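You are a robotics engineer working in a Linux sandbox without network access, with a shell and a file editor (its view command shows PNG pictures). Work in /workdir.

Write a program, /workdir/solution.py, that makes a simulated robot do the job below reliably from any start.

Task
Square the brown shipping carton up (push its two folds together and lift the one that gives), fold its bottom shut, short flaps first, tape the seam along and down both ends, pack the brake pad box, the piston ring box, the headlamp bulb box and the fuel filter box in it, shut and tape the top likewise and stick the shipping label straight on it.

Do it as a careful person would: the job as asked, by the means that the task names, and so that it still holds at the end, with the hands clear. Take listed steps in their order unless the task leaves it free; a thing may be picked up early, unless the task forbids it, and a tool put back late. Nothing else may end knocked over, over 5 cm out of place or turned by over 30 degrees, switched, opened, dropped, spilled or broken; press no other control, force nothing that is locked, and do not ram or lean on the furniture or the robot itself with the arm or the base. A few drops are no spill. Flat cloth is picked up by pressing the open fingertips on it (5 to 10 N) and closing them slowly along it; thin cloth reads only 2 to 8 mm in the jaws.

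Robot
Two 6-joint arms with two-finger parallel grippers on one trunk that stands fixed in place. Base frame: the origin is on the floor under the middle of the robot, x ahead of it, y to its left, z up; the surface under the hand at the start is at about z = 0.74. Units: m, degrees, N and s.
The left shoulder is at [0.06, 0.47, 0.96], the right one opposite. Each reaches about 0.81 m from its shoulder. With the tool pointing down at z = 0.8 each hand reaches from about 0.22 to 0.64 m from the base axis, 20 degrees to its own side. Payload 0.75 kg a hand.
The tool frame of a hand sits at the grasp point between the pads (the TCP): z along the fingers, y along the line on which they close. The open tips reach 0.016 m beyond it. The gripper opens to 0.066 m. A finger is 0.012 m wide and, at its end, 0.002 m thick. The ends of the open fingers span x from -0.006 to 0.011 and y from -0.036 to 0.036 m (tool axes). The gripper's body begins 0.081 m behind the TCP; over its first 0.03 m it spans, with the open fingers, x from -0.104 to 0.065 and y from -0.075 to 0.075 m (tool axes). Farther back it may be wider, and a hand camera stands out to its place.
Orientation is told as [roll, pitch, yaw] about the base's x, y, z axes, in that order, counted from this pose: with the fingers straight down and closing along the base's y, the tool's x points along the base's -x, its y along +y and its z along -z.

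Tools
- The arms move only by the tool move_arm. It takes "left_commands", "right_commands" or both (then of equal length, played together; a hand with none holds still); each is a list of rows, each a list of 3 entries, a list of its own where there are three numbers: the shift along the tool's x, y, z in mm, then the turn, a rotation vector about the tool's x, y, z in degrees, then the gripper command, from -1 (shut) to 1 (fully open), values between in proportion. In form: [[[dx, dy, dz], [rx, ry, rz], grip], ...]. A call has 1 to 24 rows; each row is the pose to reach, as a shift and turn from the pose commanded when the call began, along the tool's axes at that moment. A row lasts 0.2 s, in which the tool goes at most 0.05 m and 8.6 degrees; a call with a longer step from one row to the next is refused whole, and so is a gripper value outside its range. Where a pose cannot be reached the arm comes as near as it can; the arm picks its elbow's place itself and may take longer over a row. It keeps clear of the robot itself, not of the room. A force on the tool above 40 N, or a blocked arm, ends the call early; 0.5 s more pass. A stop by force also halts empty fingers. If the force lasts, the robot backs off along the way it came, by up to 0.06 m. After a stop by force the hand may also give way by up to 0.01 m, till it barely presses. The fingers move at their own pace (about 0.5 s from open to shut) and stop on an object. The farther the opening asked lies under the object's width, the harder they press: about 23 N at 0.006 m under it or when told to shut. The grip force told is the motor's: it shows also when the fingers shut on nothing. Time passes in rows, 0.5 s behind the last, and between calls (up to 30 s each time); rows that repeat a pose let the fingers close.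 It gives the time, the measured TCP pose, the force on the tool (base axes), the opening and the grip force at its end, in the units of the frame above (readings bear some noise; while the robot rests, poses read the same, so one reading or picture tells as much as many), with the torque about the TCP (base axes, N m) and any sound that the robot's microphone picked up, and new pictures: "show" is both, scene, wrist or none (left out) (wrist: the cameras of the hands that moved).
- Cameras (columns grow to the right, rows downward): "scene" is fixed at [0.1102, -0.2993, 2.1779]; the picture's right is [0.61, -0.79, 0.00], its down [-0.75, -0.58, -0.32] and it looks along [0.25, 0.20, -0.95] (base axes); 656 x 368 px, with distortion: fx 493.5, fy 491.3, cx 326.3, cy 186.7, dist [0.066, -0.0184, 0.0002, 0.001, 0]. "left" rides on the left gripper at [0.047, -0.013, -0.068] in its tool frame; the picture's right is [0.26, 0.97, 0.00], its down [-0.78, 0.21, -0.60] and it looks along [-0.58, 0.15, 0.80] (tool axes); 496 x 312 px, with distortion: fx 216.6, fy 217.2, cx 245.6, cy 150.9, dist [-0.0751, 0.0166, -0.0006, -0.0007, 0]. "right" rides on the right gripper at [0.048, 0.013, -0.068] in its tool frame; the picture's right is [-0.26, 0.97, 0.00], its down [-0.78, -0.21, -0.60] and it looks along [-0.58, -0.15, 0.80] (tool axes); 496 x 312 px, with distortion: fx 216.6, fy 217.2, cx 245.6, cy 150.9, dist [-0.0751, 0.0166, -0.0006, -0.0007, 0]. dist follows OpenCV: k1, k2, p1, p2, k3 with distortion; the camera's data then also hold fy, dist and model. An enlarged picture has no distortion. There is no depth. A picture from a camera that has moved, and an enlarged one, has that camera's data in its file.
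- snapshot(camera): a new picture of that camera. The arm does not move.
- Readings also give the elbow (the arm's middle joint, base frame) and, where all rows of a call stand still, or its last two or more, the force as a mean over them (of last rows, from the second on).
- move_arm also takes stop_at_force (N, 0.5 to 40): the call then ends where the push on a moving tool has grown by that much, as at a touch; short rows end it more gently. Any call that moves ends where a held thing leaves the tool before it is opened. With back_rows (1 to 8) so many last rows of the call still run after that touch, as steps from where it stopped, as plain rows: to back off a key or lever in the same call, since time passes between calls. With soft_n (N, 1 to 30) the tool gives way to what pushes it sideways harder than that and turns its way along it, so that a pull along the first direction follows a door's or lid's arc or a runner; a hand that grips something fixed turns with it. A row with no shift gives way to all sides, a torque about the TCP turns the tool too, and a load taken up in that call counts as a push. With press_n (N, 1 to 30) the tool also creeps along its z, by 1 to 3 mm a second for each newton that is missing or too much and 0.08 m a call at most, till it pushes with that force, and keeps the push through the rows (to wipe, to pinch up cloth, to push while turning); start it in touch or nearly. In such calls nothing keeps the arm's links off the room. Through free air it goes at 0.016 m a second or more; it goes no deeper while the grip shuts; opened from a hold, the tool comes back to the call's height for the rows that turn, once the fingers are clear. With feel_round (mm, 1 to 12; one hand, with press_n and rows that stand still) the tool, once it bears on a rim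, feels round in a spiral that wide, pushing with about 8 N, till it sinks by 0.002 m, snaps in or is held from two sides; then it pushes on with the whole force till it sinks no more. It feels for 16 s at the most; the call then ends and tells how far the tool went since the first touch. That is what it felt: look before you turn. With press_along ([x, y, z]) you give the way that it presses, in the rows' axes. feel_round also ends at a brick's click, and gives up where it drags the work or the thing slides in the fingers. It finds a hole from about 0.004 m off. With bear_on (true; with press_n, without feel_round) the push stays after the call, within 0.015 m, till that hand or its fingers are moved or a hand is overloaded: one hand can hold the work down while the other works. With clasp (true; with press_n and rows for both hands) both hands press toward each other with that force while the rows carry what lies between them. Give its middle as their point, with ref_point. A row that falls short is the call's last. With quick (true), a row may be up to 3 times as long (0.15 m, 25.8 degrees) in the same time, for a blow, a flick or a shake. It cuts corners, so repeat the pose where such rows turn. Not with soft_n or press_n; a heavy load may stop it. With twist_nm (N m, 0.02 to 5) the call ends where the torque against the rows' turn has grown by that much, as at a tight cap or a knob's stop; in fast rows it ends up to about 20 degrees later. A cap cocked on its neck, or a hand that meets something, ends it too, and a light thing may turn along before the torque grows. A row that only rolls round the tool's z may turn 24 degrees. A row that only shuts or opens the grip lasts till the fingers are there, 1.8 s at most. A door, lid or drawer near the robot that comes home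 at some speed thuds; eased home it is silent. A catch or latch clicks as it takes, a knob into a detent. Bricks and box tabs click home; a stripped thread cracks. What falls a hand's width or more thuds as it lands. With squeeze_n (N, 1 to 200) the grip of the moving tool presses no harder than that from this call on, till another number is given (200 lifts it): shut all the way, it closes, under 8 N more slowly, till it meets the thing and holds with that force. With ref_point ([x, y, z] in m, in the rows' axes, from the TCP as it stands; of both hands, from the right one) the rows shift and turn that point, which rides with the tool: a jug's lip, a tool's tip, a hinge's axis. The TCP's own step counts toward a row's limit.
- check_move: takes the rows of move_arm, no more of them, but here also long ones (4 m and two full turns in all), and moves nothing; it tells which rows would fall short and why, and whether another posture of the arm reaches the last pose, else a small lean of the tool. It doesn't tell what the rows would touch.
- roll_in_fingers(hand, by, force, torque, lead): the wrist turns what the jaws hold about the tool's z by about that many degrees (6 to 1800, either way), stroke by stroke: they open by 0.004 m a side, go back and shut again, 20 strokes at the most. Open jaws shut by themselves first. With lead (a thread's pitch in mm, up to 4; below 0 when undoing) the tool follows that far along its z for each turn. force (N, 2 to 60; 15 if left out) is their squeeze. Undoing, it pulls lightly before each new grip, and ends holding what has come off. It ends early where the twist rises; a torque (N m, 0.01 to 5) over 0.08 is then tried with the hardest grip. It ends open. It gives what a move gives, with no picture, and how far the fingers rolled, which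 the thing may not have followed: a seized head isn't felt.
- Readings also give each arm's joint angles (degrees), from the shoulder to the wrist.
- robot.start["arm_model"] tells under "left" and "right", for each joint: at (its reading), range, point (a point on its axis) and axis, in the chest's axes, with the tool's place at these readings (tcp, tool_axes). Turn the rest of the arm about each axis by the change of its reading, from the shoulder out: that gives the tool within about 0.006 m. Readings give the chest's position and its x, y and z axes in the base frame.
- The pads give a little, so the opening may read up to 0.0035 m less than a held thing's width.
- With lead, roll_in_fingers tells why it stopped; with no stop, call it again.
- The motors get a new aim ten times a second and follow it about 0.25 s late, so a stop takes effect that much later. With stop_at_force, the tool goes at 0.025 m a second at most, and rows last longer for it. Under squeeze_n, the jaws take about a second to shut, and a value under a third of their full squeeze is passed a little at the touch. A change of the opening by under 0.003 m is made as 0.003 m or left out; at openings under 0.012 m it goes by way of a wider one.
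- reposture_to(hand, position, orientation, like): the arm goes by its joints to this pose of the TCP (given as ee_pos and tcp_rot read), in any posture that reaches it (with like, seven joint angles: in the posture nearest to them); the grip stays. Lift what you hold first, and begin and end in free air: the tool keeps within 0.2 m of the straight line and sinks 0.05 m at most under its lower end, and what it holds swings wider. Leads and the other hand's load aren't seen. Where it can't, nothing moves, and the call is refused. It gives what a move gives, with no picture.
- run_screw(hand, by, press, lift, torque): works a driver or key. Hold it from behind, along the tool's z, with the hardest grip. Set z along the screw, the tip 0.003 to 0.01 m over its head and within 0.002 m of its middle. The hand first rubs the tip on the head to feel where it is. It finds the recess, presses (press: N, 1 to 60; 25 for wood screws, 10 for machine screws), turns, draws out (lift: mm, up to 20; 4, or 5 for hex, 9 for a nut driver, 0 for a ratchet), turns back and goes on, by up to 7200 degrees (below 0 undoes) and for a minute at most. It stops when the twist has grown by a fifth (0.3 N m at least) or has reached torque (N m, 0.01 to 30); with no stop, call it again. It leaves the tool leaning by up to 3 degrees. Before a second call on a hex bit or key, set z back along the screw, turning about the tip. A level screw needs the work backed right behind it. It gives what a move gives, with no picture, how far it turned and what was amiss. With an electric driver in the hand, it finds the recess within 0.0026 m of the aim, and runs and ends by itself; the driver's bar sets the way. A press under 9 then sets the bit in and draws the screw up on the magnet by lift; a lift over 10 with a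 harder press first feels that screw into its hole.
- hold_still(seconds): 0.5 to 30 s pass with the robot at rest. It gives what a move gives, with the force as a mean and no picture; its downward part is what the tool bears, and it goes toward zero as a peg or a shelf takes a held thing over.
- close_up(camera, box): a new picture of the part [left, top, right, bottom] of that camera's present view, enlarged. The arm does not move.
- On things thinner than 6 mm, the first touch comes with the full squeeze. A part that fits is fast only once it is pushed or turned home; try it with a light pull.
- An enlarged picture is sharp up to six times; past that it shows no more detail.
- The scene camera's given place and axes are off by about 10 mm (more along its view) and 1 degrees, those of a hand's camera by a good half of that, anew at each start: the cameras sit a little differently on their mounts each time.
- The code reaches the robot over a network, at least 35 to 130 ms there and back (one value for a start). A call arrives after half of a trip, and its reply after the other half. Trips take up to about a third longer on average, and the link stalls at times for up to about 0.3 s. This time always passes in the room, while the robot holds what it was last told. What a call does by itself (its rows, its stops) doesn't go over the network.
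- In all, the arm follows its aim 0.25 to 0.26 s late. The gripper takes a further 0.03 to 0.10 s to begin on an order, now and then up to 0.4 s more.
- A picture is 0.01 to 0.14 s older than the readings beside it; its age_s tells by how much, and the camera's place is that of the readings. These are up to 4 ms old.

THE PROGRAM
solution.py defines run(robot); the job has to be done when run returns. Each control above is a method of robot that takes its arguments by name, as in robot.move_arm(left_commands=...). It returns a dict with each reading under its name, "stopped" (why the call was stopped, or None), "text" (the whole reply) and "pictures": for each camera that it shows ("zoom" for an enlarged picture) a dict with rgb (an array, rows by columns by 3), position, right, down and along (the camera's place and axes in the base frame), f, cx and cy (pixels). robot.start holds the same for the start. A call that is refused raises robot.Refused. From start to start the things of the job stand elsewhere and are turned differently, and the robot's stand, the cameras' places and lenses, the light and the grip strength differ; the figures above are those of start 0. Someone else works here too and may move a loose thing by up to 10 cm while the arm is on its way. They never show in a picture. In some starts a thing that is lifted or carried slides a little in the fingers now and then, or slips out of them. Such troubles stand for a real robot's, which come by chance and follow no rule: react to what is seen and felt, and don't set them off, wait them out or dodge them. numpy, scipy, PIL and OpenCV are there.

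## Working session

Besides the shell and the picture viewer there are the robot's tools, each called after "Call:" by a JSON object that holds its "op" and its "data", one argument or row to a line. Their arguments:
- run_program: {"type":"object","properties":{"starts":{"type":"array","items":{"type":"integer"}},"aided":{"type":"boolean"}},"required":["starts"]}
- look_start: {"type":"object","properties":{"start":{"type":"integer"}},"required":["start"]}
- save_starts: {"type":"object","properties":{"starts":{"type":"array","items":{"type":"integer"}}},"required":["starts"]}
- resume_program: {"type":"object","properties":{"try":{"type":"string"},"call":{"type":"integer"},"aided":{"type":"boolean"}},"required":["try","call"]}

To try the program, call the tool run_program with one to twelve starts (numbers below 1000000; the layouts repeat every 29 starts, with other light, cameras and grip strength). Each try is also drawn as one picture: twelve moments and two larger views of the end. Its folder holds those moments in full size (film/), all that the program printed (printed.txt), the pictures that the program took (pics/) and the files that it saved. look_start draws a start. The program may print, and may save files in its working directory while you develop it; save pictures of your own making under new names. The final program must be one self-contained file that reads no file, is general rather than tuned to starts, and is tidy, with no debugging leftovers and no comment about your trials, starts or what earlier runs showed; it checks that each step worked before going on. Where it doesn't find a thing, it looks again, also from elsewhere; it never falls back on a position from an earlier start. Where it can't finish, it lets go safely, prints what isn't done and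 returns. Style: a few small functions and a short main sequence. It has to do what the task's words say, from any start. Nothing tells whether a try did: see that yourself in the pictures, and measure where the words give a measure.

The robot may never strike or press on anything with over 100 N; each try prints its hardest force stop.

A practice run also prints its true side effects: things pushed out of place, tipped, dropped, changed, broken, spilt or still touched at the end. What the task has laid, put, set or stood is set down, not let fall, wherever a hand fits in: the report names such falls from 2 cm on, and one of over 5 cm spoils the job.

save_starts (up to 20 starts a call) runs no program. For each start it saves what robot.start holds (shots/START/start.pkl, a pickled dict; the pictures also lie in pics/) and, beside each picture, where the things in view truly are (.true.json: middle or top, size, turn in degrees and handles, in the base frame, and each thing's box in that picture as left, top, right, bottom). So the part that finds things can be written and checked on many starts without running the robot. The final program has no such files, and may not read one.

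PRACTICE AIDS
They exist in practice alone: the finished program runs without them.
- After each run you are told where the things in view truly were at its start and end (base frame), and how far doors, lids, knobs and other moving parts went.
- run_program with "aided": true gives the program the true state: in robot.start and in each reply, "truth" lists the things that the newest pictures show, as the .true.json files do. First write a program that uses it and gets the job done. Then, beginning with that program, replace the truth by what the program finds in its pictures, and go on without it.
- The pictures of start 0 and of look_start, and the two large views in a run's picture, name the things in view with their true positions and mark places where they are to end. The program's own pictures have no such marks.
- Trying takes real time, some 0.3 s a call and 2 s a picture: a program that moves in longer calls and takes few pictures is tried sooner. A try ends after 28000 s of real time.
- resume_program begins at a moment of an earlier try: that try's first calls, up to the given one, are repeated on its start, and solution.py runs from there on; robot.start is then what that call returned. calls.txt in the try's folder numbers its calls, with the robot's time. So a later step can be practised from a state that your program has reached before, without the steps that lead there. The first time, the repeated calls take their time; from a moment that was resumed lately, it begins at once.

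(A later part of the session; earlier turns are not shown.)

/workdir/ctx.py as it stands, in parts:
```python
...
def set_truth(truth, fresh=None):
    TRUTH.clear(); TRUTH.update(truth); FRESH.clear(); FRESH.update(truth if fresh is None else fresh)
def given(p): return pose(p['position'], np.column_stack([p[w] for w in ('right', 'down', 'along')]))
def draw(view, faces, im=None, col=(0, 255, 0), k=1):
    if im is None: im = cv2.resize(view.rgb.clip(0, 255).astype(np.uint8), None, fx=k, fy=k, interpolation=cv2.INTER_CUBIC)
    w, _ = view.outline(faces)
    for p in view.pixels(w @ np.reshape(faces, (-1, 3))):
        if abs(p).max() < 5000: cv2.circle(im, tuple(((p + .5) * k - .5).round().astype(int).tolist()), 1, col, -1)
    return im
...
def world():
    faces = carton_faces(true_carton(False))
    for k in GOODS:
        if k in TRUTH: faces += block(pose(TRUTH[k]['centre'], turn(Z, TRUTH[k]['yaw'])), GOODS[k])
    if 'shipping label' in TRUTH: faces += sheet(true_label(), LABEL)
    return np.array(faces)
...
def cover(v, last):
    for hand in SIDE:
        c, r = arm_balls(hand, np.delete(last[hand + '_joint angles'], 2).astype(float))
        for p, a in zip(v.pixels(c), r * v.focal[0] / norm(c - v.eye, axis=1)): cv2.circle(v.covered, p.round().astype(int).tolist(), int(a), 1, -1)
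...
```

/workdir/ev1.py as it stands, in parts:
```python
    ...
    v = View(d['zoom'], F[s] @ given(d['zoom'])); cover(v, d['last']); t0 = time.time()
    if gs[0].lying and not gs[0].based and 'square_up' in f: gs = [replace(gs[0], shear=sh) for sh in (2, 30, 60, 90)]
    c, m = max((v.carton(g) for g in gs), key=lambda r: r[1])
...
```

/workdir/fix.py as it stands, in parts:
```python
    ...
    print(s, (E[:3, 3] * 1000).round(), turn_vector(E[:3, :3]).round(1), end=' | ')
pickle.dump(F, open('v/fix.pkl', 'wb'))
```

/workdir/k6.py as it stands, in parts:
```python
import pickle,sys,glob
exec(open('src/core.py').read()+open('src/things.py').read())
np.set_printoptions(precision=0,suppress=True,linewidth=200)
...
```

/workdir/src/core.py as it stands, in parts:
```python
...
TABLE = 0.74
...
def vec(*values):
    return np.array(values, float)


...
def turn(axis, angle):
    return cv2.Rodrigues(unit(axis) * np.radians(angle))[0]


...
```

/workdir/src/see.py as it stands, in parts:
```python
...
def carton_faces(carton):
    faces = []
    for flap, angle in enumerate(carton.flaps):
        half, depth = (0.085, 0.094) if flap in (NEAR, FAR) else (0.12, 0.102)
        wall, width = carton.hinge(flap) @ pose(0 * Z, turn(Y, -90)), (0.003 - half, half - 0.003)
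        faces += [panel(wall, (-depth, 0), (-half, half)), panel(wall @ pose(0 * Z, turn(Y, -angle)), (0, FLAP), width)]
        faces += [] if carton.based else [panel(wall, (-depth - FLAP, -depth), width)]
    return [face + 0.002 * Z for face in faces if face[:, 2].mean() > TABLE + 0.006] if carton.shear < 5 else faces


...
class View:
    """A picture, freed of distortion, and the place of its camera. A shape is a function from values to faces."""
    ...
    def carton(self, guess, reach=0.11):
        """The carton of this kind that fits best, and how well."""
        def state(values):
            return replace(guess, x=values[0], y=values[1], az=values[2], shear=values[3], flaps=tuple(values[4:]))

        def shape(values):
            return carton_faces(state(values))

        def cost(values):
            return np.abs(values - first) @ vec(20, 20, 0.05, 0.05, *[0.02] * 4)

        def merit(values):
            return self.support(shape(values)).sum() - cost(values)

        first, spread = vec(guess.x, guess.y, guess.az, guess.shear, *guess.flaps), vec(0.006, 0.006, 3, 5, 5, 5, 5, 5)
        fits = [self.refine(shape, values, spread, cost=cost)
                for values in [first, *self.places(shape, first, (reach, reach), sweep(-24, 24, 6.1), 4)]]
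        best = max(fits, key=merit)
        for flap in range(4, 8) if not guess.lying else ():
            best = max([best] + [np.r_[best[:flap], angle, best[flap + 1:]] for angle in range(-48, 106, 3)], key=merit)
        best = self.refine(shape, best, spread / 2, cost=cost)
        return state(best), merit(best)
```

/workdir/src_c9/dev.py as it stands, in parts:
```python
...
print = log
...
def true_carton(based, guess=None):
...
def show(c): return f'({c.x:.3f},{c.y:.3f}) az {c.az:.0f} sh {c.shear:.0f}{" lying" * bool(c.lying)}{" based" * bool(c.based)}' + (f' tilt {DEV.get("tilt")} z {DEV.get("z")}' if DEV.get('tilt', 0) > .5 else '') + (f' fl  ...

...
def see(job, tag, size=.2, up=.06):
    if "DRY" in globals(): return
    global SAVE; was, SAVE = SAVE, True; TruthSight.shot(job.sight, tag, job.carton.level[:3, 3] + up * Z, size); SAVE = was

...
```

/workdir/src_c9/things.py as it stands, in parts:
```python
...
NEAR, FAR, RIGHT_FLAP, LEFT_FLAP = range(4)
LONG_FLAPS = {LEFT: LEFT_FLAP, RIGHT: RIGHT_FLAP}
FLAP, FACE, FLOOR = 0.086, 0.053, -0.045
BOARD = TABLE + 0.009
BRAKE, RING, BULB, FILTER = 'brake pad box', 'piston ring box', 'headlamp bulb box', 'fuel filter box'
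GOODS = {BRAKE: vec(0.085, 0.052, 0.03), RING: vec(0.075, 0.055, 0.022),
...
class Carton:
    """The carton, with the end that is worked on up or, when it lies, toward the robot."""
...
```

```bash
cd /workdir; python3 - <<'E'
s = open('src/see.py').read()
s = s.replace("""    faces = []
    for flap, angle in enumerate(carton.flaps):
        half, depth""", """    faces, flat = [], carton.shear == FLAT
    for flap in (FAR, RIGHT_FLAP) if flat else range(4):
        half, depth""")
s = s.replace("turn(Y, -angle)), (0, FLAP), width)]", "turn(Y, -carton.flaps[flap])), (0, FLAP), width)]")
s = s.replace("    return [face + 0.002 * Z for face in faces if face[:, 2].mean() > TABLE + 0.006] if carton.shear < 5 else faces", "    return np.array(faces) + 0.002 * flat * Z")
s = s.replace("""        first, spread = vec(guess.x, guess.y, guess.az, guess.shear, *guess.flaps), vec(0.006, 0.006, 3, 5, 5, 5, 5, 5)
""", """        first = vec(guess.x, guess.y, guess.az, guess.shear, *guess.flaps)
        spread = vec(0.006, 0.006, 3, *[5 * (guess.shear != FLAT)] * 5)
""")
open('src/see.py', 'w').write(s)
s = open('src/things.py').read()
s = s.replace("FLAP, FACE, FLOOR = 0.086, 0.053, -0.045\n", "FLAP, FACE, FLOOR = 0.086, 0.053, -0.045\nFLAT = 2  # the angle between the walls of the carton as it comes\n")
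open('src/things.py', 'w').write(s)
s = open('ctx.py').read().replace("carton_faces(true_carton(False))", "list(carton_faces(replace(true_carton(False), shear=FLAT)))"); open('ctx.py', 'w').write(s)
s = open('ev1.py').read().replace("(2, 30, 60, 90)", "(2, 25, 55, 90)"); open('ev1.py', 'w').write(s)
E
cat > ev1.sh <<'E'
export OMP_NUM_THREADS=1 OPENBLAS_NUM_THREADS=1; (python3 ev1.py 0 > v/e0.txt 2>&1 & python3 ev1.py 1 > v/e1.txt 2>&1; wait); if grep -q Traceback v/e0.txt v/e1.txt; then tail -n 8 v/e0.txt v/e1.txt; else cat v/e0.txt v/e1.txt | sed 's/  */ /g' | sort -k1.2 | grep "${1:-.}" | cut -c1-100; cat v/e0.txt v/e1.txt | wc -l; fi
E
bash ev1.sh
```

```text
* 115_0/0015_square_up L m101 q0.16 [ 3 -19 3 0 -3 0 4 2] 2.6s 
* 115_0/0035_square_up L m104 q0.16 [ 1 -19 2 0 26 1 4 6] 2.7s 
* 115_0/0055_square_up L m99 q0.17 [ 2 -12 1 0 -1 3 1 7] 2.6s 
* 115_0/0110_stand_up m69 q0.10 [ 2 -7 0 0 3 -3 6 -6] 1.9s 
* 115_0/0112_spread m66 q0.09 [ 1 -6 -1 1 3 -2 6 -6] 1.5s 
* 115_0/0191_fold_long_flaps m88 q0.20 [-2 0 0 0 -6 0 84 -2] 1.3s 
* 115_0/0214_fold_long_flaps m130 q0.25 [ -9 -2 0 2 -106 1 7 -9] 1.3s tilt 8.2
* 115_0/0235_fold_long_flaps m73 q0.14 [-15 0 0 7 -3 -10 16 -28] 1.4s tilt 17.4
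* 115_15/0014_square_up L m61 q0.13 [ 1 9 0 -1 -6 -6 -17 -11] 2.3s 
* 115_15/0137_fold_long_flaps m92 q0.15 [ 2 -1 0 -3 -13 -67 -127 -52] 1.4s 
* 115_25/0012_square_up L m119 q0.20 [ 2 21 0 0 -1 2 -8 9] 2.6s 
* 115_25/0032_square_up L m126 q0.20 [-1 13 -1 0 -1 -2 -9 10] 2.5s 
* 115_25/0095_stand_up m53 q0.10 [ 22 -5 0 0 -31 -24 11 -10] 2.1s tilt 3.1
* 115_25/0097_spread m39 q0.06 [ 5 -21 0 5 5 9 10 -8] 1.6s tilt 3.1
* 115_25/0116_spread m64 q0.12 [ 20 21 0 -1 -16 17 36 1] 1.4s tilt 3.0
* 115_25/0118_fold_short_flaps m85 q0.17 [ -3 -8 0 -7 12 -32 60 1] 1.7s tilt 3.0
* 115_25/0174_fold_long_flaps m91 q0.18 [ 0 -2 -1 0 -1 -88 2 -3] 1.4s 
* 115_25/0198_fold_long_flaps m88 q0.17 [ -1 -1 0 1 -2 -85 0 -2] 1.5s 
* 115_25/0221_fold_long_flaps m113 q0.21 [ 0 -1 0 0 -108 -79 0 94] 1.5s 
* 115_28/0014_square_up L m118 q0.20 [ -1 0 0 2 -18 1 6 3] 3.9s 
* 115_28/0052_stand_up m68 q0.10 [-25 17 -14 14 10 -3 2 0] 2.3s 
* 115_28/0103_fold_short_flaps m145 q0.27 [-1 -5 0 -4 7 11 1 1] 1.5s 
* 115_28/0130_fold_short_flaps m141 q0.26 [-1 -5 0 -4 7 10 2 1] 2.7s 
* 115_28/0157_fold_short_flaps m144 q0.27 [ 0 -4 1 -4 8 13 1 1] 1.6s 
* 122_15/0144_fold_long_flaps m42 q0.09 [ -1 -1 0 -1 -1 -5 -15 -2] 1.8s 
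* 122_15/0155_fold_long_flaps m62 q0.12 [ 0 -1 0 -2 1 -50 -14 -48] 1.6s 
* 123_15/0143_fold_long_flaps m65 q0.11 [ 0 -2 0 -1 9 -12 -129 0] 1.6s 
* 123_15/0152_fold_long_flaps m115 q0.20 [ 0 -1 0 -1 -2 -57 -3 1] 1.6s 
* 123_15/0173_fold_long_flaps m107 q0.19 [ 0 -1 0 -1 -67 -62 -126 -1] 1.9s 
* 123_15/0182_fold_long_flaps m106 q0.17 [ 0 -1 0 -1 -77 -53 -126 -47] 1.6s 
* 124_15/0168_fold_long_flaps m69 q0.13 [ 0 -2 0 -1 1 -22 -8 1] 1.6s 
* 124_15/0191_fold_long_flaps m113 q0.20 [ 0 -1 0 -1 -66 -56 -3 1] 1.8s 
* 125_15/0167_fold_long_flaps m47 q0.08 [ -1 -2 0 -2 -2 -48 -116 -113] 2.3s 
* 125_15/0175_fold_long_flaps m91 q0.16 [ 1 -1 0 -1 -21 -48 -117 0] 2.1s 
* 126_15/0339_tip_over m104 q0.17 [ -2 1 0 1 -13 -48 -1 -57] 4.7s 
* 126_15/0372_tip_over m61 q0.14 [ -9 -10 0 0 -85 -102 -54 -87] 3.8s 
* 126_15/0401_tip_over m66 q0.15 [ -9 -11 0 -1 5 -100 -95 -87] 4.1s 
* 126_15/0430_tip_over m62 q0.14 [ -7 -10 0 0 -85 -101 -93 -88] 4.1s 
* 128_15/0340_tip_over m124 q0.21 [ -3 -1 0 1 -131 -61 -1 -21] 4.5s 
* 128_15/0392_tip_over B m53 q0.12 [ 85 -11 15 -16 -44 -6 32 -4] 4.1s tilt 38.2
* 128_15/0395_stand_up B m38 q0.08 [ 14 -2 0 0 -41 -2 19 -9] 3.3s tilt 38.3
* 128_15/0397_spread B m34 q0.07 [ 14 -3 0 0 -18 -6 19 -9] 2.0s tilt 38.3
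* 128_15/0418_spread B m35 q0.08 [ -9 -42 0 0 10 3 -6 -36] 2.4s tilt 35.0
* 128_15/0437_spread B m54 q0.13 [116 83 -16 -5 31 48 -20 -47] 2.0s tilt 37.7
* 128_15/0458_spread B m49 q0.12 [115 74 -16 -6 24 48 -20 -38] 2.2s tilt 37.6
* 129_15/0014_square_up L m61 q0.13 [ 0 10 0 -1 2 -4 -11 -15] 4.1s 
* 129_15/0160_fold_long_flaps m45 q0.09 [-16 -13 0 12 -19 -45 -20 -2] 2.2s 
* 129_15/0170_fold_long_flaps m111 q0.17 [ 0 0 0 -1 -1 -49 -122 -54] 1.9s 
* 129_15/0282_tip_over m111 q0.18 [ -2 0 0 1 -127 -50 -122 -18] 5.8s 
* 129_15/0335_tip_over m77 q0.18 [-13 34 0 25 -32 -95 -61 -89] 4.0s 
* 129_15/0385_tip_over m66 q0.15 [-10 -11 0 0 5 -99 -95 -85] 5.0s 
* 129_15/0438_tip_over m69 q0.16 [-10 -10 0 0 5 -99 -95 -85] 4.1s 
* 129_3/0008_square_up L m100 q0.18 [ 1 0 0 1 -7 2 1 11] 5.5s 
* 129_3/0030_stand_up L m86 q0.19 [ 2 3 0 -1 3 3 4 -12] 3.1s 
* 129_3/0072_spread m105 q0.16 [ -3 1 0 0 -27 -2 30 2] 2.4s 
* 129_3/0074_fold_short_flaps m108 q0.15 [-3 0 0 0 4 -3 30 2] 2.3s 
* 129_3/0135_fold_long_flaps m69 q0.14 [ 0 1 0 1 -2 -123 -4 -6] 2.4s 
* 129_3/0147_fold_long_flaps m91 q0.17 [ 0 1 -1 2 -1 -66 -6 -85] 2.2s 
* 129_3/0251_tip_over m96 q0.26 [ -1 1 0 0 -118 -18 -42 -41] 3.7s 
* 129_3/0304_tip_over LB m109 q0.23 [-34 9 0 -5 0 2 4 -12] 5.3s 
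* 129_3/0482_pack B m107 q0.24 [-1 -1 0 0 2 -1 91 0] 1.6s 
* 129_8/0008_square_up L m99 q0.17 [ 0 0 0 1 -13 5 -2 44] 5.2s 
* 129_8/0028_square_up L m95 q0.21 [ 1 7 0 -4 3 5 3 -2] 4.2s 
* 129_8/0047_square_up L m92 q0.21 [ 0 9 0 -6 4 18 -3 4] 3.2s 
* 129_8/0066_square_up L m86 q0.21 [ 1 6 0 -4 4 3 4 -14] 5.2s 
* 129_8/0087_square_up L m90 q0.22 [-5 -4 0 3 -8 13 -9 12] 3.8s 
* 129_8/0126_square_up L m88 q0.23 [-4 0 0 1 8 20 -7 9] 3.5s 
* 129_8/0147_square_up L m85 q0.20 [ 3 12 0 -8 4 4 1 -10] 4.5s 
* 129_8/0166_square_up L m91 q0.19 [ -7 -15 1 11 -9 3 -10 12] 3.7s 
* 129_8/0206_square_up L m92 q0.23 [-3 0 0 0 9 1 -7 9] 3.7s 
 115_0/0075_square_up L m114 q0.18 [ 0 0 0 0 -5 1 3 1] 2.6s 
 115_0/0095_square_up L m99 q0.21 [-3 -1 0 1 -1 1 -4 4] 2.3s 
 115_0/0097_stand_up L m102 q0.21 [-3 -1 0 1 -1 1 -6 6] 1.5s 
 115_0/0135_spread m109 q0.15 [-2 -1 0 0 3 -2 2 0] 2.1s 
 115_0/0137_fold_short_flaps m111 q0.15 [-3 -2 0 0 3 -2 2 0] 1.4s 
 115_0/0164_fold_short_flaps m155 q0.25 [-2 1 0 0 -3 1 1 1] 1.6s 
 115_0/0166_fold_long_flaps m157 q0.25 [-2 1 0 0 -3 0 1 1] 1.4s 
 115_15/0034_square_up L m93 q0.19 [-2 -2 0 1 -2 -1 -3 3] 2.2s 
 115_15/0036_stand_up L m92 q0.19 [-2 -2 0 0 -2 -1 -4 3] 2.0s 
 115_15/0054_stand_up m91 q0.15 [-3 -4 0 0 -1 -2 -2 -1] 1.8s 
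 115_15/0056_spread m92 q0.15 [-3 -4 0 0 0 -3 -2 -1] 1.6s 
 115_15/0079_spread m127 q0.19 [-3 -3 0 0 3 -3 -2 1] 1.4s 
 115_15/0081_fold_short_flaps m126 q0.19 [-3 -3 0 -1 1 -2 -2 1] 1.4s 
 115_15/0110_fold_short_flaps m142 q0.23 [-2 -1 0 0 -2 -1 -2 2] 1.6s 
 115_15/0112_fold_long_flaps m144 q0.23 [-2 -1 0 0 -2 0 -2 2] 1.4s 
 115_25/0054_square_up L m112 q0.24 [-3 0 0 1 4 -1 -6 7] 2.3s 
 115_25/0075_square_up L m94 q0.22 [-3 0 0 0 4 2 -7 6] 2.3s 
 115_25/0077_stand_up L m95 q0.23 [-3 0 0 0 5 3 -7 9] 1.5s 
 115_25/0147_fold_short_flaps m141 q0.26 [-1 -1 0 0 -5 1 0 1] 1.4s 
 115_25/0149_fold_long_flaps m141 q0.26 [-1 0 0 0 -6 0 1 1] 1.5s 
 115_28/0034_square_up L m101 q0.21 [-1 0 0 0 4 -1 -3 0] 2.6s 
 115_28/0036_stand_up L m95 q0.22 [-2 3 0 -2 5 2 -5 3] 2.2s 
 115_28/0054_spread m94 q0.13 [-2 -1 0 0 4 -3 -1 -1] 3.1s 
 115_28/0073_spread m105 q0.17 [ 0 -1 0 1 4 -2 1 1] 1.7s 
 115_28/0075_fold_short_flaps m106 q0.17 [-1 -1 0 0 3 -1 2 1] 2.8s 
 122_15/0113_fold_long_flaps m144 q0.23 [-2 -1 0 0 -2 0 -2 2] 1.9s 
 123_15/0113_fold_long_flaps m145 q0.23 [-2 -1 0 0 -2 -1 -2 1] 1.6s 
 124_15/0113_fold_long_flaps m145 q0.23 [-2 -1 0 0 -2 -1 -2 1] 1.7s 
 125_15/0114_fold_long_flaps m150 q0.24 [-2 0 0 0 -2 0 -2 2] 1.6s 
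 125_15/0136_fold_long_flaps m146 q0.23 [-2 -1 0 0 -2 0 -2 1] 2.4s 
 125_15/0138_fold_long_flaps m148 q0.23 [-2 0 0 0 -1 -1 -2 2] 1.7s 
 129_15/0032_square_up L m75 q0.15 [ 2 3 1 -1 9 -4 -5 7] 5.1s 
 129_15/0052_square_up L m93 q0.19 [-3 -2 0 0 -2 -3 -3 3] 2.8s 
 129_15/0054_stand_up L m97 q0.20 [-3 -2 0 1 -4 -2 -3 3] 3.3s 
 129_15/0072_stand_up m90 q0.14 [-2 -4 0 1 -1 -2 -1 -1] 2.3s 
 129_15/0074_spread m94 q0.15 [-2 -4 0 0 -1 -3 -1 -1] 2.8s 
 129_15/0095_spread m123 q0.19 [-3 -3 0 0 3 -2 -2 1] 1.8s 
 129_15/0097_fold_short_flaps m124 q0.19 [-3 -3 0 0 3 -2 -2 1] 2.9s 
 129_15/0126_fold_short_flaps m137 q0.23 [-2 -1 0 0 -2 -1 -2 2] 2.0s 
 129_15/0128_fold_long_flaps m137 q0.23 [-2 0 0 0 -2 0 -3 2] 2.8s 
 129_15/0130_fold_long_flaps m138 q0.23 [-2 0 0 0 -2 0 -3 2] 2.1s 
 129_3/0028_square_up L m85 q0.19 [ 1 2 0 -1 4 3 1 -6] 4.9s 
 129_3/0047_stand_up m121 q0.17 [-4 1 0 0 4 -3 0 0] 3.2s 
 129_3/0050_spread m122 q0.17 [-4 1 0 0 4 -3 0 0] 3.0s 
 129_3/0101_fold_short_flaps m136 q0.22 [ 0 1 0 0 -4 1 -1 1] 2.2s 
 129_3/0103_fold_long_flaps m139 q0.23 [ 0 1 0 0 -5 1 -1 1] 2.6s 
 129_3/0105_fold_long_flaps m139 q0.23 [ 0 1 0 0 -4 1 -1 1] 2.2s 
 129_3/0306_stand_up LB m87 q0.25 [ 0 0 0 1 5 3 -1 -1] 2.2s 
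 129_3/0324_stand_up B m97 q0.19 [-3 0 0 0 3 -3 1 -1] 3.4s 
 129_3/0328_spread B m96 q0.19 [-3 0 0 -1 3 -2 1 -1] 1.5s 
 129_3/0349_spread B m104 q0.20 [-1 0 0 0 2 -1 -1 1] 2.6s 
 129_3/0352_pack B m109 q0.21 [-2 0 -1 0 3 -2 -1 1] 1.5s 
 129_3/0371_pack B m104 q0.20 [-1 0 0 0 2 -1 1 1] 2.6s 
 129_3/0375_pack B m107 q0.21 [-2 0 0 0 3 -2 1 1] 1.6s 
 129_3/0389_pack B m108 q0.21 [-2 0 -1 0 2 -1 -1 1] 2.7s 
 129_3/0413_pack B m108 q0.21 [-2 -1 0 0 3 -2 1 1] 1.6s 
 129_3/0426_pack B m83 q0.16 [-2 0 0 0 2 -2 -1 1] 2.5s 
 129_8/0107_square_up L m88 q0.22 [-3 0 0 0 5 4 -7 9] 5.0s 
 129_8/0187_square_up L m88 q0.22 [-3 0 0 0 8 1 -8 9] 3.8s 
129
```

```bash
cd /workdir; cat > ev2.py <<'E'
exec(open('ctx.py').read())
F = pickle.load(open('v/fix.pkl', 'rb')); ims = []; labs = []
for a in sys.argv[1:]:
    r, n = a.split('/'); r, s = r.split('_'); f = glob.glob(f'runs/{r}_start{s}/{int(n):04d}*.pkl')[0]; s = int(s)
    d = pickle.load(open(f, 'rb')); set_truth(d['truth'], d['fresh'])
    gs = [Carton(**g) for g in d['guess']]; t = true_carton(any(g.based for g in gs), gs[0])
    v = View(d['zoom'], F[s] @ given(d['zoom'])); cover(v, d['last'])
    if gs[0].lying and not gs[0].based and 'square_up' in f: gs = [replace(gs[0], shear=sh) for sh in (2, 25, 55, 90)]
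    c, m = max((v.carton(g) for g in gs), key=lambda r: r[1])
    v.rgb = 255 * (v.rgb / np.percentile(v.rgb, 98)) ** .8 * (1 - .3 * v.covered[..., None])
    ims.append(draw(v, carton_faces(t), draw(v, carton_faces(c)), (255, 0, 0))); labs.append(f'{a} {show(t)}')
montage(ims, 3, 'v/a.png', (656, 373), labs)
E
export OMP_NUM_THREADS=1 OPENBLAS_NUM_THREADS=1; python3 ev2.py 115_0/15 115_25/12 115_0/110 115_25/116 115_28/52 115_28/103 129_8/166 129_3/304 129_3/72 129_15/385 129_3/482 129_15/160
```

```text
(no output)
```

View /workdir/v/a.png

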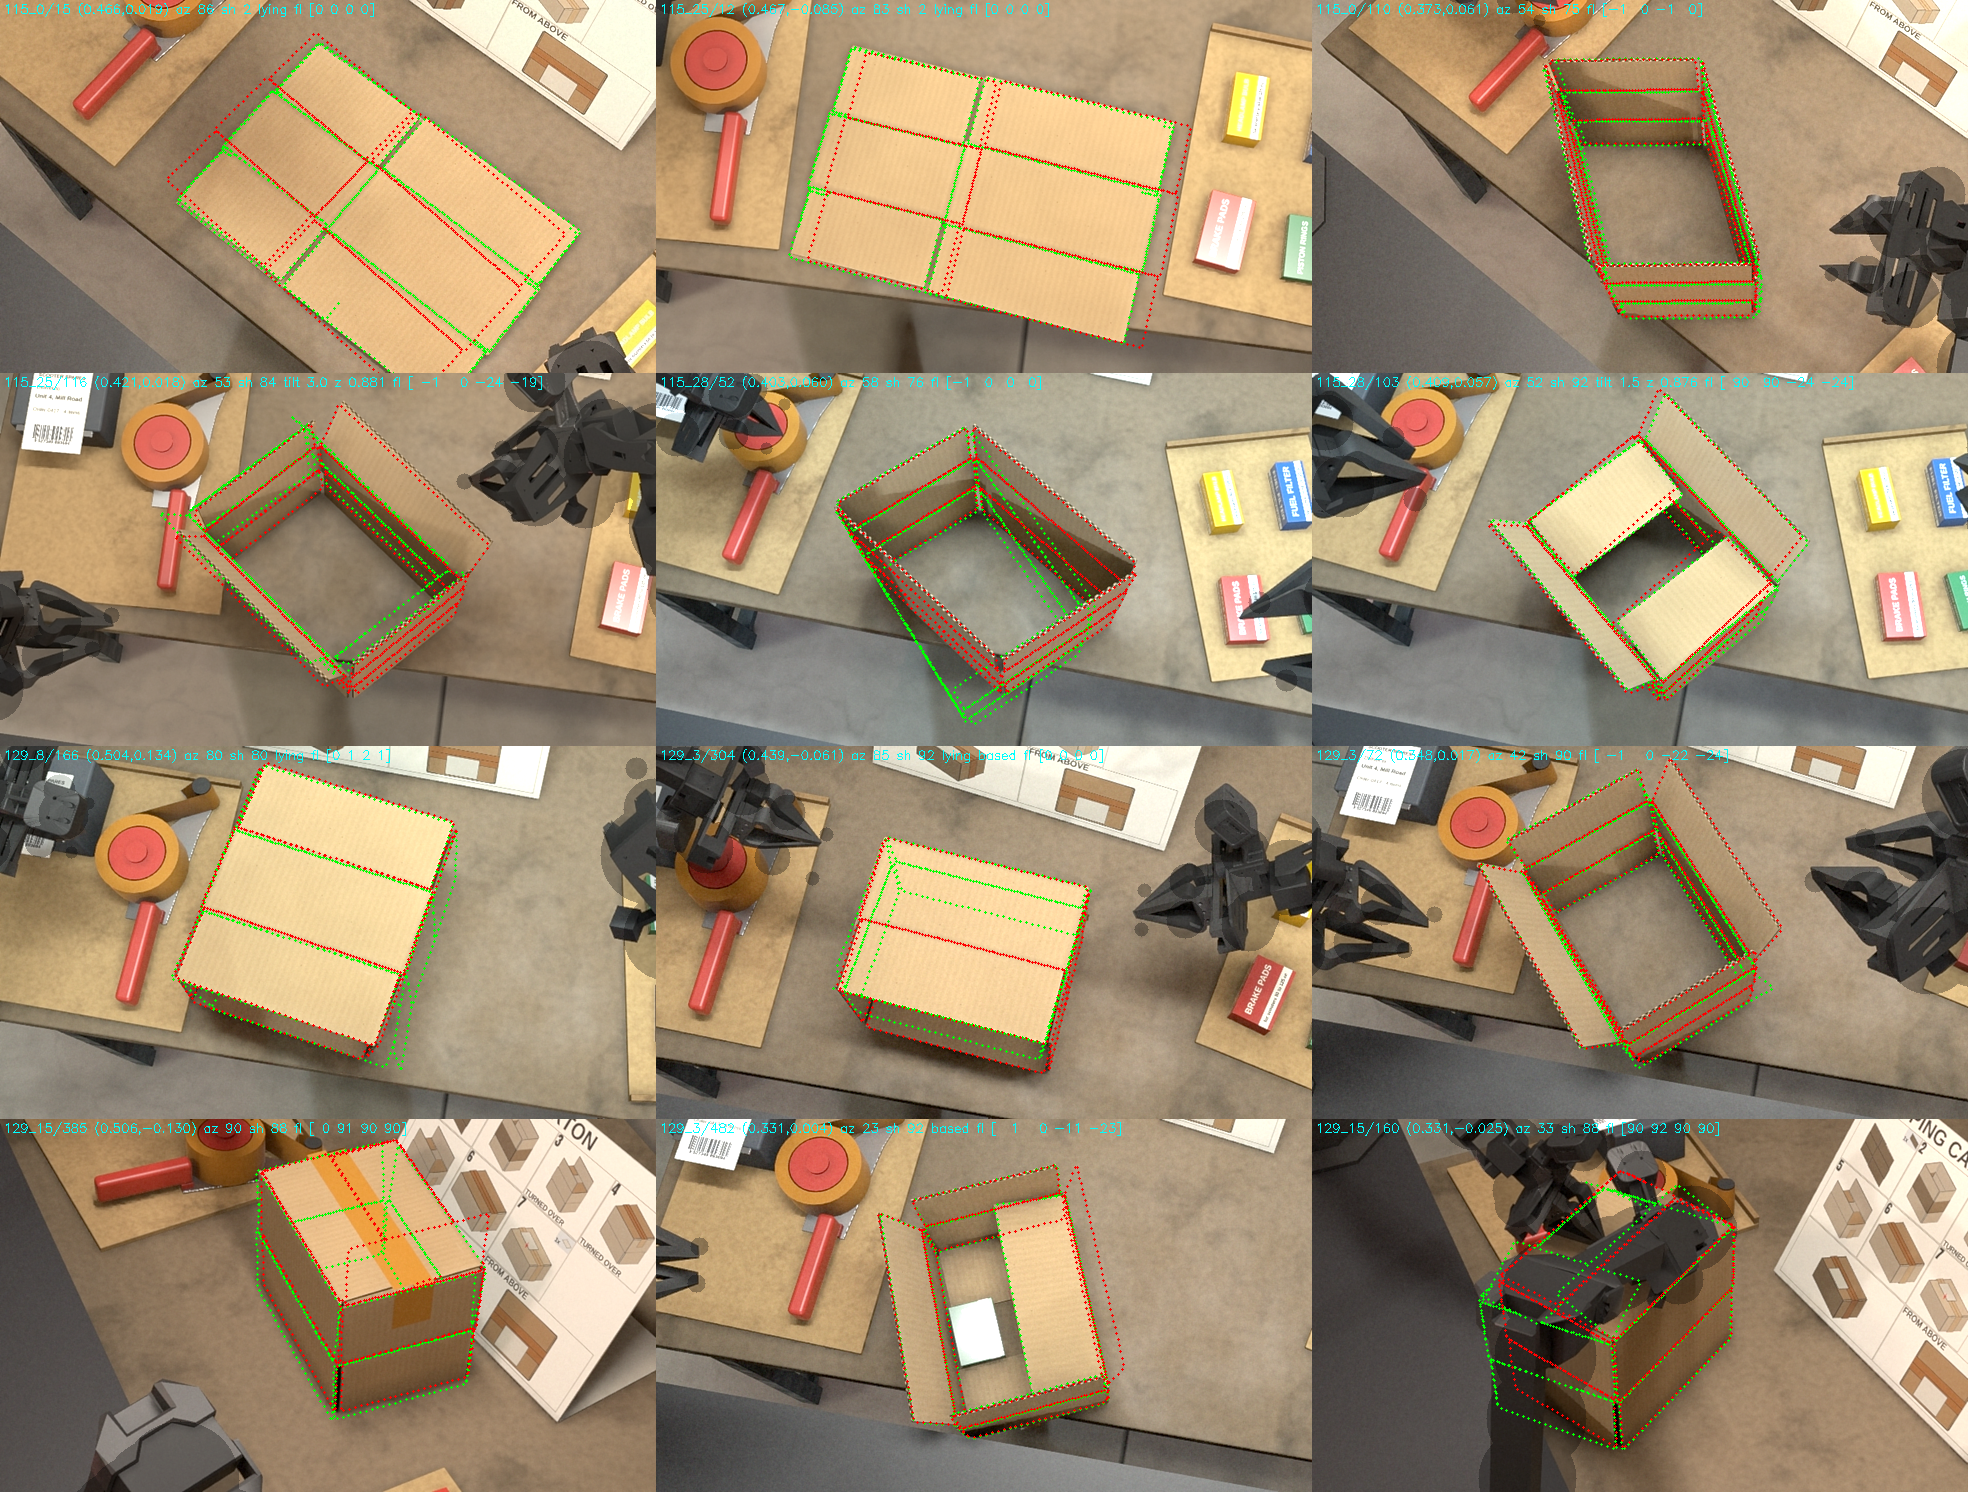

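```bash
cd /workdir; export OMP_NUM_THREADS=1 OPENBLAS_NUM_THREADS=1; python3 - <<'E'
exec(open('ctx.py').read())
d = pickle.load(open(glob.glob('runs/115_start0/0015*.pkl')[0], 'rb'))
for k,t in d['truth'].items():
    if 'wall' in k or 'flap' in k: print(k, k in d['fresh'], t['centre'], t['pivot'], t['now'])
print(d['guess'])
E
grep -n "look\|Trying\|==" runs/115_start0/log.txt | head -14 | cut -c1-150
```

```text
left bottom flap False [0.38, 0.16, 0.749] [0.423, 0.16, 0.749] 0.0
front bottom flap False [0.376, 0.125, 0.742] [0.419, 0.125, 0.742] 0.0
left wall True [0.469, 0.12, 0.749] [0.469, 0.035, 0.75] 2.0
back bottom flap False [0.376, -0.045, 0.752] [0.419, -0.045, 0.752] 0.0
back wall False [0.47, -0.045, 0.752] [0.47, -0.165, 0.75] 178.0
left top flap True [0.559, 0.12, 0.749] [0.516, 0.12, 0.749] 0.0
front top flap True [0.563, 0.084, 0.742] [0.519, 0.084, 0.742] 0.0
back top flap False [0.564, -0.045, 0.752] [0.521, -0.045, 0.752] 0.0
[{'x': np.float64(0.47), 'y': np.float64(0.03996708451701341), 'az': np.float64(90.0), 'shear': 2.0, 'lying': np.True_, 'based': False, 'flaps': (0, 0.0, 0.0, 0.0)}]
1:== 0 survey call 1 t=0.0
2:== 1 square_up call 6 t=5.0
3:15 look (0.466,0.019) az 86 sh 2 lying fl [0 0 0 0] 
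4:Trying again to square the carton up: no room for a finger beside a fold
5:35 look (0.468,0.025) az 87 sh 2 lying fl [0 0 0 0] 
6:Trying again to square the carton up: no room for a finger beside a fold
7:55 look (0.468,0.025) az 87 sh 2 lying fl [0 0 0 0] 
8:Trying again to square the carton up: no room for a finger beside a fold
9:75 look (0.471,0.018) az 88 sh 2 lying fl [0 0 0 0] 
10:95 look (0.483,0.003) az 90 sh 91 lying fl [0 0 0 0] 
11:== 2 stand_up call 95 t=168.3
12:97 look (0.483,0.003) az 90 sh 91 lying fl [0 0 0 0] 
13:110 look (0.373,0.061) az 54 sh 75 fl [-1  0 -1  0] 
14:== 3 spread call 110 t=188.5
```

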